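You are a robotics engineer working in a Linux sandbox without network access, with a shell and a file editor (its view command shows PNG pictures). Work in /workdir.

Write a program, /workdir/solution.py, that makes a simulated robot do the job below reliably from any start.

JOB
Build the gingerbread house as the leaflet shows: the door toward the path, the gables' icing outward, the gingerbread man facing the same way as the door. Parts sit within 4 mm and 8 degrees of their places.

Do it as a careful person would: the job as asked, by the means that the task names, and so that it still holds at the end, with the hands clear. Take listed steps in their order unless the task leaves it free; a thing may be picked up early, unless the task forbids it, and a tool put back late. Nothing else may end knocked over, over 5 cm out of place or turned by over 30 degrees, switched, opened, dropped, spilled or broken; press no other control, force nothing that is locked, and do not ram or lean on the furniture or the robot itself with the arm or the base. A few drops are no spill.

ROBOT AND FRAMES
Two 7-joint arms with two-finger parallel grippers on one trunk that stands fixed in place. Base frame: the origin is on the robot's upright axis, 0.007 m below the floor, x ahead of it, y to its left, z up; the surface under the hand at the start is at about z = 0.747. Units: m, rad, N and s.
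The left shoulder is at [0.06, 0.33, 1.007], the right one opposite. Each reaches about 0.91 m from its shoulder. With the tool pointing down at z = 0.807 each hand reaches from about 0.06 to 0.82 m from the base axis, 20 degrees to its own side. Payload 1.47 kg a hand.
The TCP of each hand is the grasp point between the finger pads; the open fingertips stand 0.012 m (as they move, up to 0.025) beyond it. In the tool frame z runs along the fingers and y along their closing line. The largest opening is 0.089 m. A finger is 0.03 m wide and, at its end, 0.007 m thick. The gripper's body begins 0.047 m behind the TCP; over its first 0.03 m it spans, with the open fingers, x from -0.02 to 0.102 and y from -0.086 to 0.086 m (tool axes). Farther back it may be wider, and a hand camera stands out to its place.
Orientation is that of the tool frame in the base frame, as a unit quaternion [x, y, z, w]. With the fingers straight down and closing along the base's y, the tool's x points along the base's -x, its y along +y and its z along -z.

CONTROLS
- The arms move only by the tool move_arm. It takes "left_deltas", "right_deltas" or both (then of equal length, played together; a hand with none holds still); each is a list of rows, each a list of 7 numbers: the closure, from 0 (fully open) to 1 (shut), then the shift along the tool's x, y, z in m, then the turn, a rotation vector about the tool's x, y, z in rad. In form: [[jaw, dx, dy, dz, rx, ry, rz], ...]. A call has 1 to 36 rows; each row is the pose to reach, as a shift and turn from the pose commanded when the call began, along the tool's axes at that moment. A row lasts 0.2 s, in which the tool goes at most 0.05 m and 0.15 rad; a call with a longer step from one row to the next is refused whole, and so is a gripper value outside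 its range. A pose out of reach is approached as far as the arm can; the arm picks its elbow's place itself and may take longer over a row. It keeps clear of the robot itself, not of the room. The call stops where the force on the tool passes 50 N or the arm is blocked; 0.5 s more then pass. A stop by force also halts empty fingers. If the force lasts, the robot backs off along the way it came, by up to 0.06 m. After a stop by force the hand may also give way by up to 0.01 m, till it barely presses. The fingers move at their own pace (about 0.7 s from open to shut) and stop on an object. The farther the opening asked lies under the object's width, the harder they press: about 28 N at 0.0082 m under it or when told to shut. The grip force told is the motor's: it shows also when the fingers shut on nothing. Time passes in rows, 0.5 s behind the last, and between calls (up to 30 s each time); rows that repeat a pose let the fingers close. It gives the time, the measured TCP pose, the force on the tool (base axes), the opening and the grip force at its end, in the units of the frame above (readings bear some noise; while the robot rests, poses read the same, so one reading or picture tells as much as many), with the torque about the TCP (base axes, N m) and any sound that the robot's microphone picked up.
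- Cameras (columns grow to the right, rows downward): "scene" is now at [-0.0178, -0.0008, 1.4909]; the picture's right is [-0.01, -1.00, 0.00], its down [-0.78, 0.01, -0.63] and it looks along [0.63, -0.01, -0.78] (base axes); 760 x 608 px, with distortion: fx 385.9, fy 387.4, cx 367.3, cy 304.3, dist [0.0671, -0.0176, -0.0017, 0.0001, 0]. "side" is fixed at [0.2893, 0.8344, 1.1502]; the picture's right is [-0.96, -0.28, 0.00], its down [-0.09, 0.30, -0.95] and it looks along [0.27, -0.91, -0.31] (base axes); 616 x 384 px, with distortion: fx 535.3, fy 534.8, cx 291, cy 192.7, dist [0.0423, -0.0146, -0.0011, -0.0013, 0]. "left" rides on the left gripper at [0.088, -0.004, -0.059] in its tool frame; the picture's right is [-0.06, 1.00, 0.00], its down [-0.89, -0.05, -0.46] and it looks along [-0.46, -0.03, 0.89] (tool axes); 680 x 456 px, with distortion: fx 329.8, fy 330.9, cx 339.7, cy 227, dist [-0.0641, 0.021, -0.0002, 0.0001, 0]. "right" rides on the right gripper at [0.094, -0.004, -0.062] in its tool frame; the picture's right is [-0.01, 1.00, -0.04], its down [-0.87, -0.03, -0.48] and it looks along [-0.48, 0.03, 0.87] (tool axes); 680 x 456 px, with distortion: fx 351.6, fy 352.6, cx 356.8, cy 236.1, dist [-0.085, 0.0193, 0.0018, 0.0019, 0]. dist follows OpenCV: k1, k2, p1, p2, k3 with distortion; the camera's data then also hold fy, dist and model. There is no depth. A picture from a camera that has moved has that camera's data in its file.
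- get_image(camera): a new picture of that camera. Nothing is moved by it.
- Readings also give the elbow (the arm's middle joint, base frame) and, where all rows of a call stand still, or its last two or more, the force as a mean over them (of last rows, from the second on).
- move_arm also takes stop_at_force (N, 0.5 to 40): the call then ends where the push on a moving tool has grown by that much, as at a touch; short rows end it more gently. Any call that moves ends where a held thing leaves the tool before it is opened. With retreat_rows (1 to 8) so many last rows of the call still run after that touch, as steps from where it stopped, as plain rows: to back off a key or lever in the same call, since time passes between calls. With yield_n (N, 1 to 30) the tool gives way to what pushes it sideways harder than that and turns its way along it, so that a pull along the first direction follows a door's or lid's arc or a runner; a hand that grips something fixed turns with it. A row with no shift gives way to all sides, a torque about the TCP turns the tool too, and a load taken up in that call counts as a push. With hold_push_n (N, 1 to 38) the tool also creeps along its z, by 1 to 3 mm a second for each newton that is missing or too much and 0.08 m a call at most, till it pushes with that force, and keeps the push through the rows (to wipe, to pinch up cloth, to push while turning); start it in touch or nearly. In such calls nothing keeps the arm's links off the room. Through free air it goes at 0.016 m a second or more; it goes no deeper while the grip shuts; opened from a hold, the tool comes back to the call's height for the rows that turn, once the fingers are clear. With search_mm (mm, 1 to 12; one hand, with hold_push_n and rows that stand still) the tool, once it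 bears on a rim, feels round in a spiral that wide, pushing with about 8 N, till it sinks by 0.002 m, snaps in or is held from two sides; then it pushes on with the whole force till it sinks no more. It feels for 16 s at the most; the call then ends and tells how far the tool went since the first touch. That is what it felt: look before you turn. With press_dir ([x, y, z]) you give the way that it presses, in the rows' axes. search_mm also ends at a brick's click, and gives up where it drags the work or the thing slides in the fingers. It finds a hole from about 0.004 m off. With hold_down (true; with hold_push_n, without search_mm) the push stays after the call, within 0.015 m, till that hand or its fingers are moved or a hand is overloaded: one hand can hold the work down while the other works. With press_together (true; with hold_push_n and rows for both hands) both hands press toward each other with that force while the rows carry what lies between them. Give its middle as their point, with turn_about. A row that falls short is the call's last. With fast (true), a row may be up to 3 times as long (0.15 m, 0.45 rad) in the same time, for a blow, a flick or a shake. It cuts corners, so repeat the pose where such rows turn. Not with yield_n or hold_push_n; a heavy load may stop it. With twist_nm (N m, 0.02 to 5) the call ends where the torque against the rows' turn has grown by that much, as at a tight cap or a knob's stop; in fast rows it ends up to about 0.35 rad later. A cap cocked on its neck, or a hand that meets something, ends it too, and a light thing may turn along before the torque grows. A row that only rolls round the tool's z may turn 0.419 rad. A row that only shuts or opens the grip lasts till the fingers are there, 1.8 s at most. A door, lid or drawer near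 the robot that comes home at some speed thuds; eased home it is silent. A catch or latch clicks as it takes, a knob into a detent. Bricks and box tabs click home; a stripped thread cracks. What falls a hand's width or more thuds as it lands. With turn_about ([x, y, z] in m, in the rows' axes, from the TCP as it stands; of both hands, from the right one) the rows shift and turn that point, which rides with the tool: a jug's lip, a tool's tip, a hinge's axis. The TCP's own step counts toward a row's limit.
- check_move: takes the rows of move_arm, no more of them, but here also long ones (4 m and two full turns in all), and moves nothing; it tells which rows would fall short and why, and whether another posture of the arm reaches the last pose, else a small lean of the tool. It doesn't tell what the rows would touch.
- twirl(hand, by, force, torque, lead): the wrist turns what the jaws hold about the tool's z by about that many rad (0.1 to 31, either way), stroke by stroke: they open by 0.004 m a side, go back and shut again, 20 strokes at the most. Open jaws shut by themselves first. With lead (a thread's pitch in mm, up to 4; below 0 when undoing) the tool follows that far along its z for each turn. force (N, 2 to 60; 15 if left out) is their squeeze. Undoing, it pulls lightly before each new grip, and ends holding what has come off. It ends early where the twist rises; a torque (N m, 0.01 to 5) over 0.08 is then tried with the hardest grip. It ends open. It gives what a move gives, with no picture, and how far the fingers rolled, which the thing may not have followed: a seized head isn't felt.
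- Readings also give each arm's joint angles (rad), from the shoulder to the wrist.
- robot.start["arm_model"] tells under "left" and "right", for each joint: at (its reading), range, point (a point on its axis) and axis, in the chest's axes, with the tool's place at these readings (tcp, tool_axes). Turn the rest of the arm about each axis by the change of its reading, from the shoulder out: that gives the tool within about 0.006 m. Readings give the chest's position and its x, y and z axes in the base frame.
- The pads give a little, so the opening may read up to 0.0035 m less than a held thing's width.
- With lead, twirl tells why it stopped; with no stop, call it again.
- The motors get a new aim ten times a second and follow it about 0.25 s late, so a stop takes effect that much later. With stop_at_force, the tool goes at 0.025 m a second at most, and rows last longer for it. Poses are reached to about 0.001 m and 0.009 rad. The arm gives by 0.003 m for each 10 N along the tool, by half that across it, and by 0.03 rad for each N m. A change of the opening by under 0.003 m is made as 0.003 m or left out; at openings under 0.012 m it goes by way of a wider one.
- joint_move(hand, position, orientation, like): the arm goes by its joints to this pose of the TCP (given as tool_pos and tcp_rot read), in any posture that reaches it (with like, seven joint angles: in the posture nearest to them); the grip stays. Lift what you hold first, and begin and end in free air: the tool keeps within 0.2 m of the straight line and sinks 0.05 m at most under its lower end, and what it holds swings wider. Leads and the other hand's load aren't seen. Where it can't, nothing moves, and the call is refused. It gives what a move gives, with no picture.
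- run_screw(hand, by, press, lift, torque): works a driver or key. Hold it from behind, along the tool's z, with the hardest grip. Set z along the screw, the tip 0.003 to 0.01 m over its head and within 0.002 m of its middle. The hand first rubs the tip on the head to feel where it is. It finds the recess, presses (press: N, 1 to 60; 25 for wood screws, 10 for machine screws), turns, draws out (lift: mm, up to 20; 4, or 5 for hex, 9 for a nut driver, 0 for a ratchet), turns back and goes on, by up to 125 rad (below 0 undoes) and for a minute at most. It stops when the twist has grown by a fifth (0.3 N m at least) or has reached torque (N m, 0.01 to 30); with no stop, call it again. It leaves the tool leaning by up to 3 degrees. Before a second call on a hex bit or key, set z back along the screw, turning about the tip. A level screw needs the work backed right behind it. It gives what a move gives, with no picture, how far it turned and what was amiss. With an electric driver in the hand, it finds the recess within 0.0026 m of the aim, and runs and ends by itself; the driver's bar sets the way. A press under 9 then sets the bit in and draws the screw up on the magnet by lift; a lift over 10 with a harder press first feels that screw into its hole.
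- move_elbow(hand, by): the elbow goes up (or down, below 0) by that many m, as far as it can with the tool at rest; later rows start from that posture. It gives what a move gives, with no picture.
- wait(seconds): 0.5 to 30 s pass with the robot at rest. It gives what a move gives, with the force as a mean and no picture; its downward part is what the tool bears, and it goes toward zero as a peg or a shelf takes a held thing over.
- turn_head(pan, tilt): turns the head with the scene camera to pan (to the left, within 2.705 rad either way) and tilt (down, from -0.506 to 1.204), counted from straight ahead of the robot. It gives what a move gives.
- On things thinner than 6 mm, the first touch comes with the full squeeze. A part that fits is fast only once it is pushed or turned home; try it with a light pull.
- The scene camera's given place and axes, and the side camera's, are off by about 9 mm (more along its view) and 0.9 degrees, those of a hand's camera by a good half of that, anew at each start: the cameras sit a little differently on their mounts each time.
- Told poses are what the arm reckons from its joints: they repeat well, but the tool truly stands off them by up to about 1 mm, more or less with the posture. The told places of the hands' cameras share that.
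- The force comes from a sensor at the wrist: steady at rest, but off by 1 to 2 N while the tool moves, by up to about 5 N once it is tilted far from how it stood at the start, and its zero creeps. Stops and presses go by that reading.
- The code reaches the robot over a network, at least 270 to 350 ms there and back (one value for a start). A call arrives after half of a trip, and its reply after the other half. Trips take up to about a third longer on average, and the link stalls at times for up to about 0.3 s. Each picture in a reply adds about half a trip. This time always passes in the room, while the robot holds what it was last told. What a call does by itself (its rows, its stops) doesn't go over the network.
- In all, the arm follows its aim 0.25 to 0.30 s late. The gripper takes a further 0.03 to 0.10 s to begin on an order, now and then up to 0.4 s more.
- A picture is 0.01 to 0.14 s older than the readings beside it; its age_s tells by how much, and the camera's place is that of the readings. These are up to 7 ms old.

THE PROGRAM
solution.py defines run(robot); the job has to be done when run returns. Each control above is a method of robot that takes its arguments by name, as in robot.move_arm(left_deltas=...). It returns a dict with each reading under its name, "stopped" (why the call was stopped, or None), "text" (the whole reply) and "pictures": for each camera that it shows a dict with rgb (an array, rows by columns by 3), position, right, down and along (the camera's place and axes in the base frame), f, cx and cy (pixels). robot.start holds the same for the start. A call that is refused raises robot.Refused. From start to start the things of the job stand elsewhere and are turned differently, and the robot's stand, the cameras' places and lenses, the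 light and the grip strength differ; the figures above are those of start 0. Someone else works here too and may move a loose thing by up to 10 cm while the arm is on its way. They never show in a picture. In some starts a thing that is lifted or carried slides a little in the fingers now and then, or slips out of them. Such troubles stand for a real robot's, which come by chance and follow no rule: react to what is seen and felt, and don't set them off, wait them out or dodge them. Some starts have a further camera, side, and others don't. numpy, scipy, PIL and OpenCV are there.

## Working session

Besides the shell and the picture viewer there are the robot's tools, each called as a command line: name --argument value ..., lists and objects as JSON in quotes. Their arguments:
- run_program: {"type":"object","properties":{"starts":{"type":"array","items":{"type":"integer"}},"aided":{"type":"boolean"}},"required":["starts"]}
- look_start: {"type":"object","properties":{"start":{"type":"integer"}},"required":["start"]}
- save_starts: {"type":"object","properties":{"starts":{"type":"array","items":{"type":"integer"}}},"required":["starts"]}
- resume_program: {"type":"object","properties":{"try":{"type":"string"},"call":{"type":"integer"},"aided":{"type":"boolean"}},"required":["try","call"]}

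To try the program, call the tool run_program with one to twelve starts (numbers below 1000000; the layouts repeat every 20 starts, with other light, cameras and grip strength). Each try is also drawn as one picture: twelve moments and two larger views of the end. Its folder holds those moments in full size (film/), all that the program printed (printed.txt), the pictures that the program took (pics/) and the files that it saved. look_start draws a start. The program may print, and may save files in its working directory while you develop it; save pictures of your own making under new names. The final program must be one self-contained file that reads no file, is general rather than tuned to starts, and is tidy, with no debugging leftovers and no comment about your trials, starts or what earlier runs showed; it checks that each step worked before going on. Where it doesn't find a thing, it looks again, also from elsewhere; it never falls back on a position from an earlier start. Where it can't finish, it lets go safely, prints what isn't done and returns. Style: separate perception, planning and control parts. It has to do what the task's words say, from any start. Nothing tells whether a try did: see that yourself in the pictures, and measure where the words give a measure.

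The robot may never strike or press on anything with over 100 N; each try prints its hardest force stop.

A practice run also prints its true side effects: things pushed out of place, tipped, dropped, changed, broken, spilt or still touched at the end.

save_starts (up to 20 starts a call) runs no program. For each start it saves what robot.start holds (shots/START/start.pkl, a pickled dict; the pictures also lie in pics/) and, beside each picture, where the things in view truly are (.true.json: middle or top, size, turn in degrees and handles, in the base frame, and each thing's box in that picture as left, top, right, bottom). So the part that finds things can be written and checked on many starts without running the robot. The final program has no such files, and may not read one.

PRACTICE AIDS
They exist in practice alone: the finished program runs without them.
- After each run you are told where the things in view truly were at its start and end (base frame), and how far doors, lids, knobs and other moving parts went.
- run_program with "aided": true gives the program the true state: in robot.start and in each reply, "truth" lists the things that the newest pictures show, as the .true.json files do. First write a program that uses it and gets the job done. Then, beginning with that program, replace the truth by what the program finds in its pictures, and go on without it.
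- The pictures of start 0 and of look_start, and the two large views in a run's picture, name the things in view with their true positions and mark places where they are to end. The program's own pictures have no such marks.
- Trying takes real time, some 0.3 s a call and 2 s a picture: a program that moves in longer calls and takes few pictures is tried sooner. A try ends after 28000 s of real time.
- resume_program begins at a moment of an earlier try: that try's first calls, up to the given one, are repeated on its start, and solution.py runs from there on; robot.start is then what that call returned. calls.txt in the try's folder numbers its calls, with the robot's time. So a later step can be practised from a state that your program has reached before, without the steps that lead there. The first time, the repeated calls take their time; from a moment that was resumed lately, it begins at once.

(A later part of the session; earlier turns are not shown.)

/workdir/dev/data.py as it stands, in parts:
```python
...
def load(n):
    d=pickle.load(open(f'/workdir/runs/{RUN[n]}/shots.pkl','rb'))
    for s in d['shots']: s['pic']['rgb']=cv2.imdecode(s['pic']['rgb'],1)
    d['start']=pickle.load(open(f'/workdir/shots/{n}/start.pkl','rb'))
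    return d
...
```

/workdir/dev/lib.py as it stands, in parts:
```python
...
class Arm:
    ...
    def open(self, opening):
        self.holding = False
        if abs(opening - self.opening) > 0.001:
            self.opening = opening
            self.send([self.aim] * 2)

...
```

View /tmp/a.png

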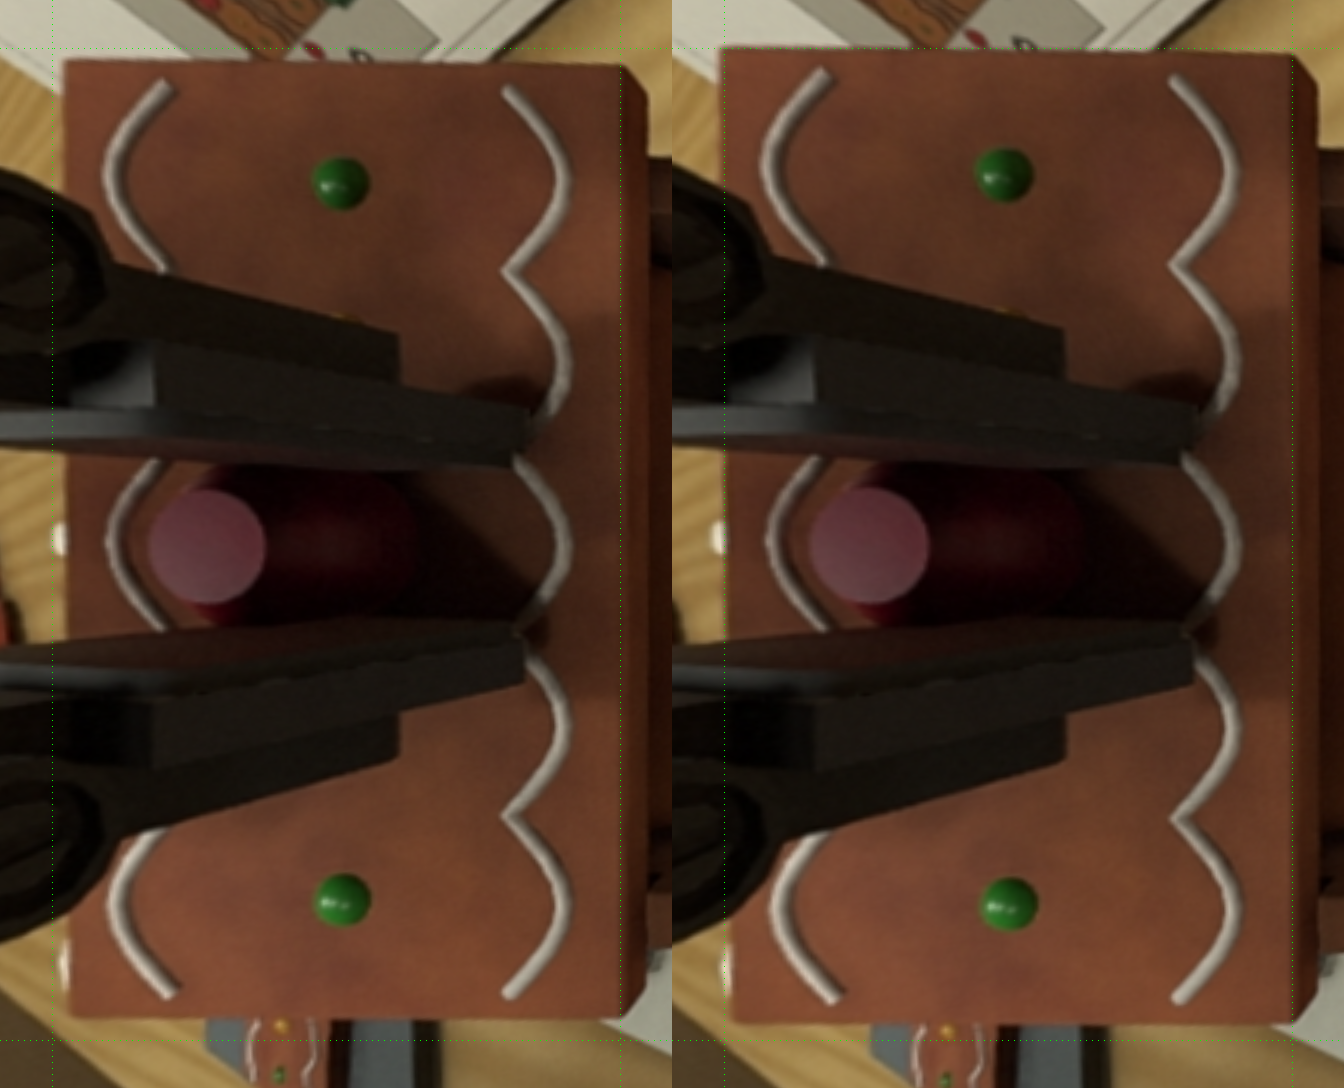

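```bash
cd /workdir && cat > solution.py <<'EOF'
import numpy as np, cv2
from scipy.spatial.transform import Rotation as Rot
def run(robot):
    def pics(tag,r):
        t=robot.get_image(camera='right');im=t['pictures']['right']['rgb'].astype(int)
        m=((im[...,1]-im[...,0])>10).astype(np.uint8);m[:300]=0;m[:,500:]=0;m[:,:150]=0
        n,l,st,c=cv2.connectedComponentsWithStats(m);c=[c[i] for i in range(1,n) if st[i,4]>100]
        print(tag,r['right_tool_pos'],r['right_wrist_force'],r['right_width'],r['right_gripper_force'],np.linalg.norm(c[0]-c[1]).round(1) if len(c)==2 else '',[(t['centre'],t.get('tilt')) for t in t['truth'] if t['name'] in('roof panel','door gable') and t['centre'][1]>-.1])
    s=robot.start;R=Rot.from_quat(s['right_tcp_rot']).as_matrix()
    def mv(w,d,n=4,rot=(0,0,0),**k): return robot.move_arm(right_deltas=[[1-w/.089,*(R.T@d*min(1,(i+1)/n)),*(np.array(rot)*min(1,(i+1)/n))] for i in range(n+2)],**k)
    pics('low',s)
    pics('up',mv(.0135,(0,0,.008)))
    pics('weak',mv(.0167,(0,0,0)))
    pics('hard',mv(.012,(0,0,0)))
    pics('in',mv(.012,np.array((.1736,-.985,0))*.0068))
    pics('down',mv(.012,(0,0,-.016),14,stop_at_force=3))
    pics('open',mv(.031,(0,0,0)))
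    pics('wait',robot.wait(seconds=20))
EOF
```

```text
(no output)
```

resume_program --try "022_start3" --call 429 --aided true

```text
start 3: the program ran to its end; ended at 802 s after 15 calls; force stops 0; side effects: none; picture: runs/024_start3/film.png
truly, at the start (base frame, m): house base middle [0.479, -0.007, 0.758], turned -80.0 degrees; door gable middle [0.507, 0.231, 0.808], turned -78.0 degrees; window gable middle [0.463, 0.243, 0.808], turned -85.0 degrees; side wall middle [0.352, 0.233, 0.789], turned 95.0 degrees; roof panel middle [0.398, -0.254, 0.769], turned 108.0 degrees; side wall middle [0.383, 0.243, 0.789], turned 102.0 degrees; roof panel middle [0.534, -0.207, 0.769], turned -85.0 degrees; gingerbread chimney middle [0.401, -0.367, 0.776], turned 51.0 degrees; gingerbread tree middle [0.303, 0.186, 0.792], turned 95.0 degrees; gingerbread man middle [0.313, 0.256, 0.789], turned 102.0 degrees; peppermint stick middle [0.462, -0.327, 0.783], turned 99.0 degrees; peppermint stick middle [0.562, -0.287, 0.783], turned -38.0 degrees; gingerbread board middle [0.414, 0.239, 0.756], turned -85.0 degrees; roof board middle [0.475, -0.263, 0.758], turned -82.0 degrees; gingerbread leaflet middle [0.775, -0.037, 0.879], turned -90.0 degrees
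truly, at the end (base frame, m): house base middle [0.479, -0.007, 0.758], turned -80.0 degrees; door gable middle [0.46, -0.01, 0.809], turned -79.0 degrees; window gable middle [0.557, 0.007, 0.809], turned 100.0 degrees; side wall middle [0.501, 0.044, 0.79], turned -170.0 degrees; roof panel middle [0.398, -0.253, 0.769], turned 108.0 degrees; side wall middle [0.516, -0.047, 0.79], turned 10.0 degrees; roof panel middle [0.502, 0.036, 0.851], turned -80.0 degrees; gingerbread chimney middle [0.401, -0.367, 0.776], turned 51.0 degrees; gingerbread tree middle [0.303, 0.186, 0.792], turned 95.0 degrees; gingerbread man middle [0.313, 0.256, 0.789], turned 102.0 degrees; peppermint stick middle [0.462, -0.327, 0.783], turned 99.0 degrees; peppermint stick middle [0.562, -0.287, 0.783], turned -38.0 degrees; gingerbread board middle [0.414, 0.239, 0.756], turned -85.0 degrees; gingerbread leaflet middle [0.775, -0.037, 0.879], turned -90.0 degrees; roof board middle [0.475, -0.263, 0.758], turned -82.0 degrees
low [0.4983, 0.0577, 0.8687] [-0.4, -0.3, 1.2] 0.0187 13.4 247.4 [([0.46, -0.009, 0.81], 1), ([0.502, 0.04, 0.854], 32)]
up [0.4983, 0.0572, 0.8766] [-0.5, -0.5, -0.7] 0.0183 12.8 247.3 [([0.46, -0.01, 0.809], 0), ([0.502, 0.039, 0.862], 32)]
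weak [0.4984, 0.0573, 0.877] [-0.2, -0.3, -0.4] 0.0187 4.4 250.0 [([0.46, -0.01, 0.809], 0), ([0.502, 0.039, 0.862], 32)]
hard [0.4984, 0.0573, 0.8768] [-0.3, -0.4, -0.5] 0.0183 14.5 247.0 [([0.46, -0.01, 0.809], 0), ([0.502, 0.039, 0.862], 32)]
in [0.4993, 0.0507, 0.8766] [-0.5, -0.5, -0.5] 0.0183 14.6 247.1 [([0.46, -0.01, 0.809], 0), ([0.503, 0.033, 0.862], 32)]
down [0.4993, 0.0511, 0.868] [-0.5, -0.2, -0.1] 0.0183 14.8 247.0 [([0.46, -0.01, 0.809], 0), ([0.503, 0.033, 0.853], 35)]
open [0.4994, 0.0512, 0.8681] [-0.6, -0.3, 0.3] 0.0308 0.1 254.0 [([0.46, -0.01, 0.809], 0), ([0.502, 0.036, 0.851], 35)]
wait [0.4994, 0.0512, 0.868] [-0.6, -0.6, 0.4] 0.0308 0.1 254.1 [([0.46, -0.01, 0.809], 0), ([0.502, 0.036, 0.851], 35)]
```

```bash
cd /workdir
grep -c " q " runs/*/printed.txt | grep -v ":0" | head -20; python3 - <<'EOF'
import pickle
d=pickle.load(open('/workdir/runs/017_start3/shots.pkl','rb'));print(d.keys(),d['shots'][0].keys())
EOF
cat runs/021_start3/printed.txt | cut -c1-400 | head -12
```

```text
runs/003_start9/printed.txt:18
runs/004_start9/printed.txt:60
runs/005_start9/printed.txt:149
runs/006_start1/printed.txt:130
runs/006_start10/printed.txt:94
runs/006_start11/printed.txt:137
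runs/006_start13/printed.txt:93
runs/006_start17/printed.txt:136
runs/006_start19/printed.txt:137
runs/006_start2/printed.txt:54
runs/006_start3/printed.txt:130
runs/006_start4/printed.txt:111
runs/006_start6/printed.txt:127
runs/006_start7/printed.txt:121
runs/006_start8/printed.txt:134
runs/013_start7/printed.txt:5
dict_keys(['shots', 'mounts', 'truth']) dict_keys(['tag', 'cam', 'pic', 'tool', 'width', 'truth'])
0 1 d fall short: row 22, 23 (row 22: the arm would meet the robot's body; short by 0.0 m and 0.262 rad; another posture of the arm reaches the last pose)
0 -1 would fall short: row 21 (row 21: the arm would meet the robot's body; short by 0.0 m and 0.192 rad; another posture of the arm reaches the last pose)
1 1 every row is in reach
1 -1 , 24, 25, 26, 27, 28, 29 (row 21: the arm would meet the robot's body; short by 0.0 m and 0.192 rad; another posture of the arm reaches the last pose)
[ 0.1 -0.1  0. ] [ 0.1 -0.4 -0. ] [ 0.1 -0.4 -0. ] [ 0.1 -0.4 -0. ] [ 0.1 -0.4 -0. ] [ 0.1 -0.4 -0. ] [-0.1 -0.1 -0.1] 89.7
[0.4 1.3 0. ] [ 0.5  1.1 -0.4] [ 0.3  1.  -0.2] [ 0.3  1.  -0.2] [ 0.3  1.  -0.2] [ 0.3  1.  -0.2] [ 0.3 -0.4  0.2] 96.0
[-0.6  0.   8. ] [ 0.2  0.1 -0.4] [ 0.4  0.2 -0.2] [ 0.4  0.2 -0.2] [ 0.4  0.3 -0.2] [ 0.4  0.2 -0.2] [ 0.1 -0.1  0.4] 102.7
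[-0.7 -0.5 -8. ] [ 0.5  0.9 -0.5] [ 0.3  0.7 -0.7] [ 0.3  0.7 -0.7] [ 0.3  0.7 -0.7] [ 0.3  0.7 -0.7] [ 0.1 -0.1  0.1] 109.4
[-0.1  1.4  0. ] [ 0.2  0.7 -0.7] [ 0.3  0.5 -0.6] [ 0.3  0.5 -0.6] [ 0.3  0.7 -0.6] [ 0.3  0.5 -0.6] [0.1 0.1 0.3] 115.7
[ 0.1 -0.7  0. ] [ 0.3  0.4 -0.9] [ 0.7  0.3 -0.8] [ 0.6  0.3 -0.8] [ 0.6  0.2 -0.8] [ 0.6  0.3 -0.8] [-0.1 -0.4  0.3] 122.0
[-1.  -0.2  8. ] [ 1.  -0.2  0. ] [ 0.8  0.3 -0.6] [ 0.8  0.3 -0.6] [ 0.8  0.3 -0.6] [ 0.8  0.3 -0.6] [-0.1 -0.3  0.3] 128.7
[ 0.4 -0.7 -8. ] [ 0.2  1.2 -0.7] [ 0.3  1.  -0.5] [ 0.3  1.  -0.5] [ 0.4  1.  -0.5] [ 0.4  1.  -0.5] [0.3 0.1 0.2] 135.3
```

```bash
cd /workdir && for r in 006_start3 006_start8; do echo $r; for s in left right; do grep -h " q " runs/$r/printed.txt | grep " $s " | sed 's/.* q \[\(.*\)\].*/\1/' | awk '{printf "%s,%s,%s ", $1,$2,$3}' | tr ' ' '\n' | uniq | awk 'NR%2==1' | tr '\n' ' '; echo; done; done
```

```text
006_start3
0.8,-0.9,-0.8 0.5,0.1,-0.2 0.8,0.3,-0.1 0.5,-0.1,-0.3 0.5,-0.1,-0.3 0.5,-0.5,-0.2 0.5,-0.3,-0.2 0.7,0.3,-0.1 0.7,0.4,-0.2 0.5,-0.3,-0.2 0.5,-0.3,-0.2 0.7,0.5,-0. -0.5,-0.9,0.8 -0.6,-0.7,1. -0.4,-0.7,0.7 0.3,-0.5,0.3 0.3,-0.5,0.3 -0.7,-0.1,1.3 
0.5,-0.7,-0.7 0.1,-0.1,0. 0.1,-0.,0. 0.5,0.6,0.4 -0.2,0.3,0.6 -0.1,0.5,0.5 -0.2,0.4,0.6 -0.2,0.3,0.7 -0.3,0.3,0.7 -1.,-0.3,0.9 -1.,-0.3,0.9 -0.1,0.5,0.9 -1.5,-0.7,1.4 -1.6,-0.7,1.6 -1.3,-0.4,2. -1.4,-0.5,2.1 -0.8,0.4,1. -0.8,0.4,0.9 -1.3,-0.4,1.9 -1.3,-0.5,2. -0.7,-0.6,0.2 
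006_start8
0.9,-1.,-0.8 2.2,-0.6,-2.1 2.8,-0.6,-2.1 2.9,-0.7,-2.2 2.4,-0.3,-2.3 2.4,-0.3,-2.4 2.6,-0.4,-2.1 2.5,-0.3,-2. 2.3,0.1,-2.1 2.3,0.1,-2.1 2.7,-0.5,-2.2 2.7,-0.4,-2.1 2.2,-0.1,-2.1 2.2,-0.2,-2.1 2.8,-0.7,-2.2 1.,-1.,-0.8 0.3,-0.1,0. 0.3,-0.1,0. 0.2,-0.4,-0. 0.2,-0.2,-0. 0.6,0.2,0.1 0.1,-0.6,-0.4 
0.2,-0.6,-0.5 0.4,0.1,0. 0.4,0.1,0. 0.6,0.4,0.2 0.1,0.3,0.2 0.1,0.5,0.3 0.6,0.8,0.1 0.3,-0.,-0.1 0.6,0.6,0.2 0.1,0.1,-0. 0.1,0.3,-0. 0.3,0.4,0.3 0.4,0.5,0.3 0.2,0.3,-0.1 0.2,0.3,-0.1 0.3,0.7,0.3 -0.3,-0.5,-0.1 
```

```bash
cd /workdir && ls runs/023_start3/pics | wc -l; python3 - <<'EOF'
import cv2,numpy as np
a=cv2.imread('runs/023_start3/p4_left.jpg');b=cv2.imread('runs/023_start3/p4_right.jpg')
c=cv2.resize(a[140:330,170:400],None,fx=3.6,fy=3.6,interpolation=cv2.INTER_CUBIC)
d=cv2.resize(b[114:456,100:520],None,fx=2,fy=2,interpolation=cv2.INTER_CUBIC)
cv2.imwrite('/tmp/a.png',np.hstack([c,d]))
EOF
```

```text
22
```

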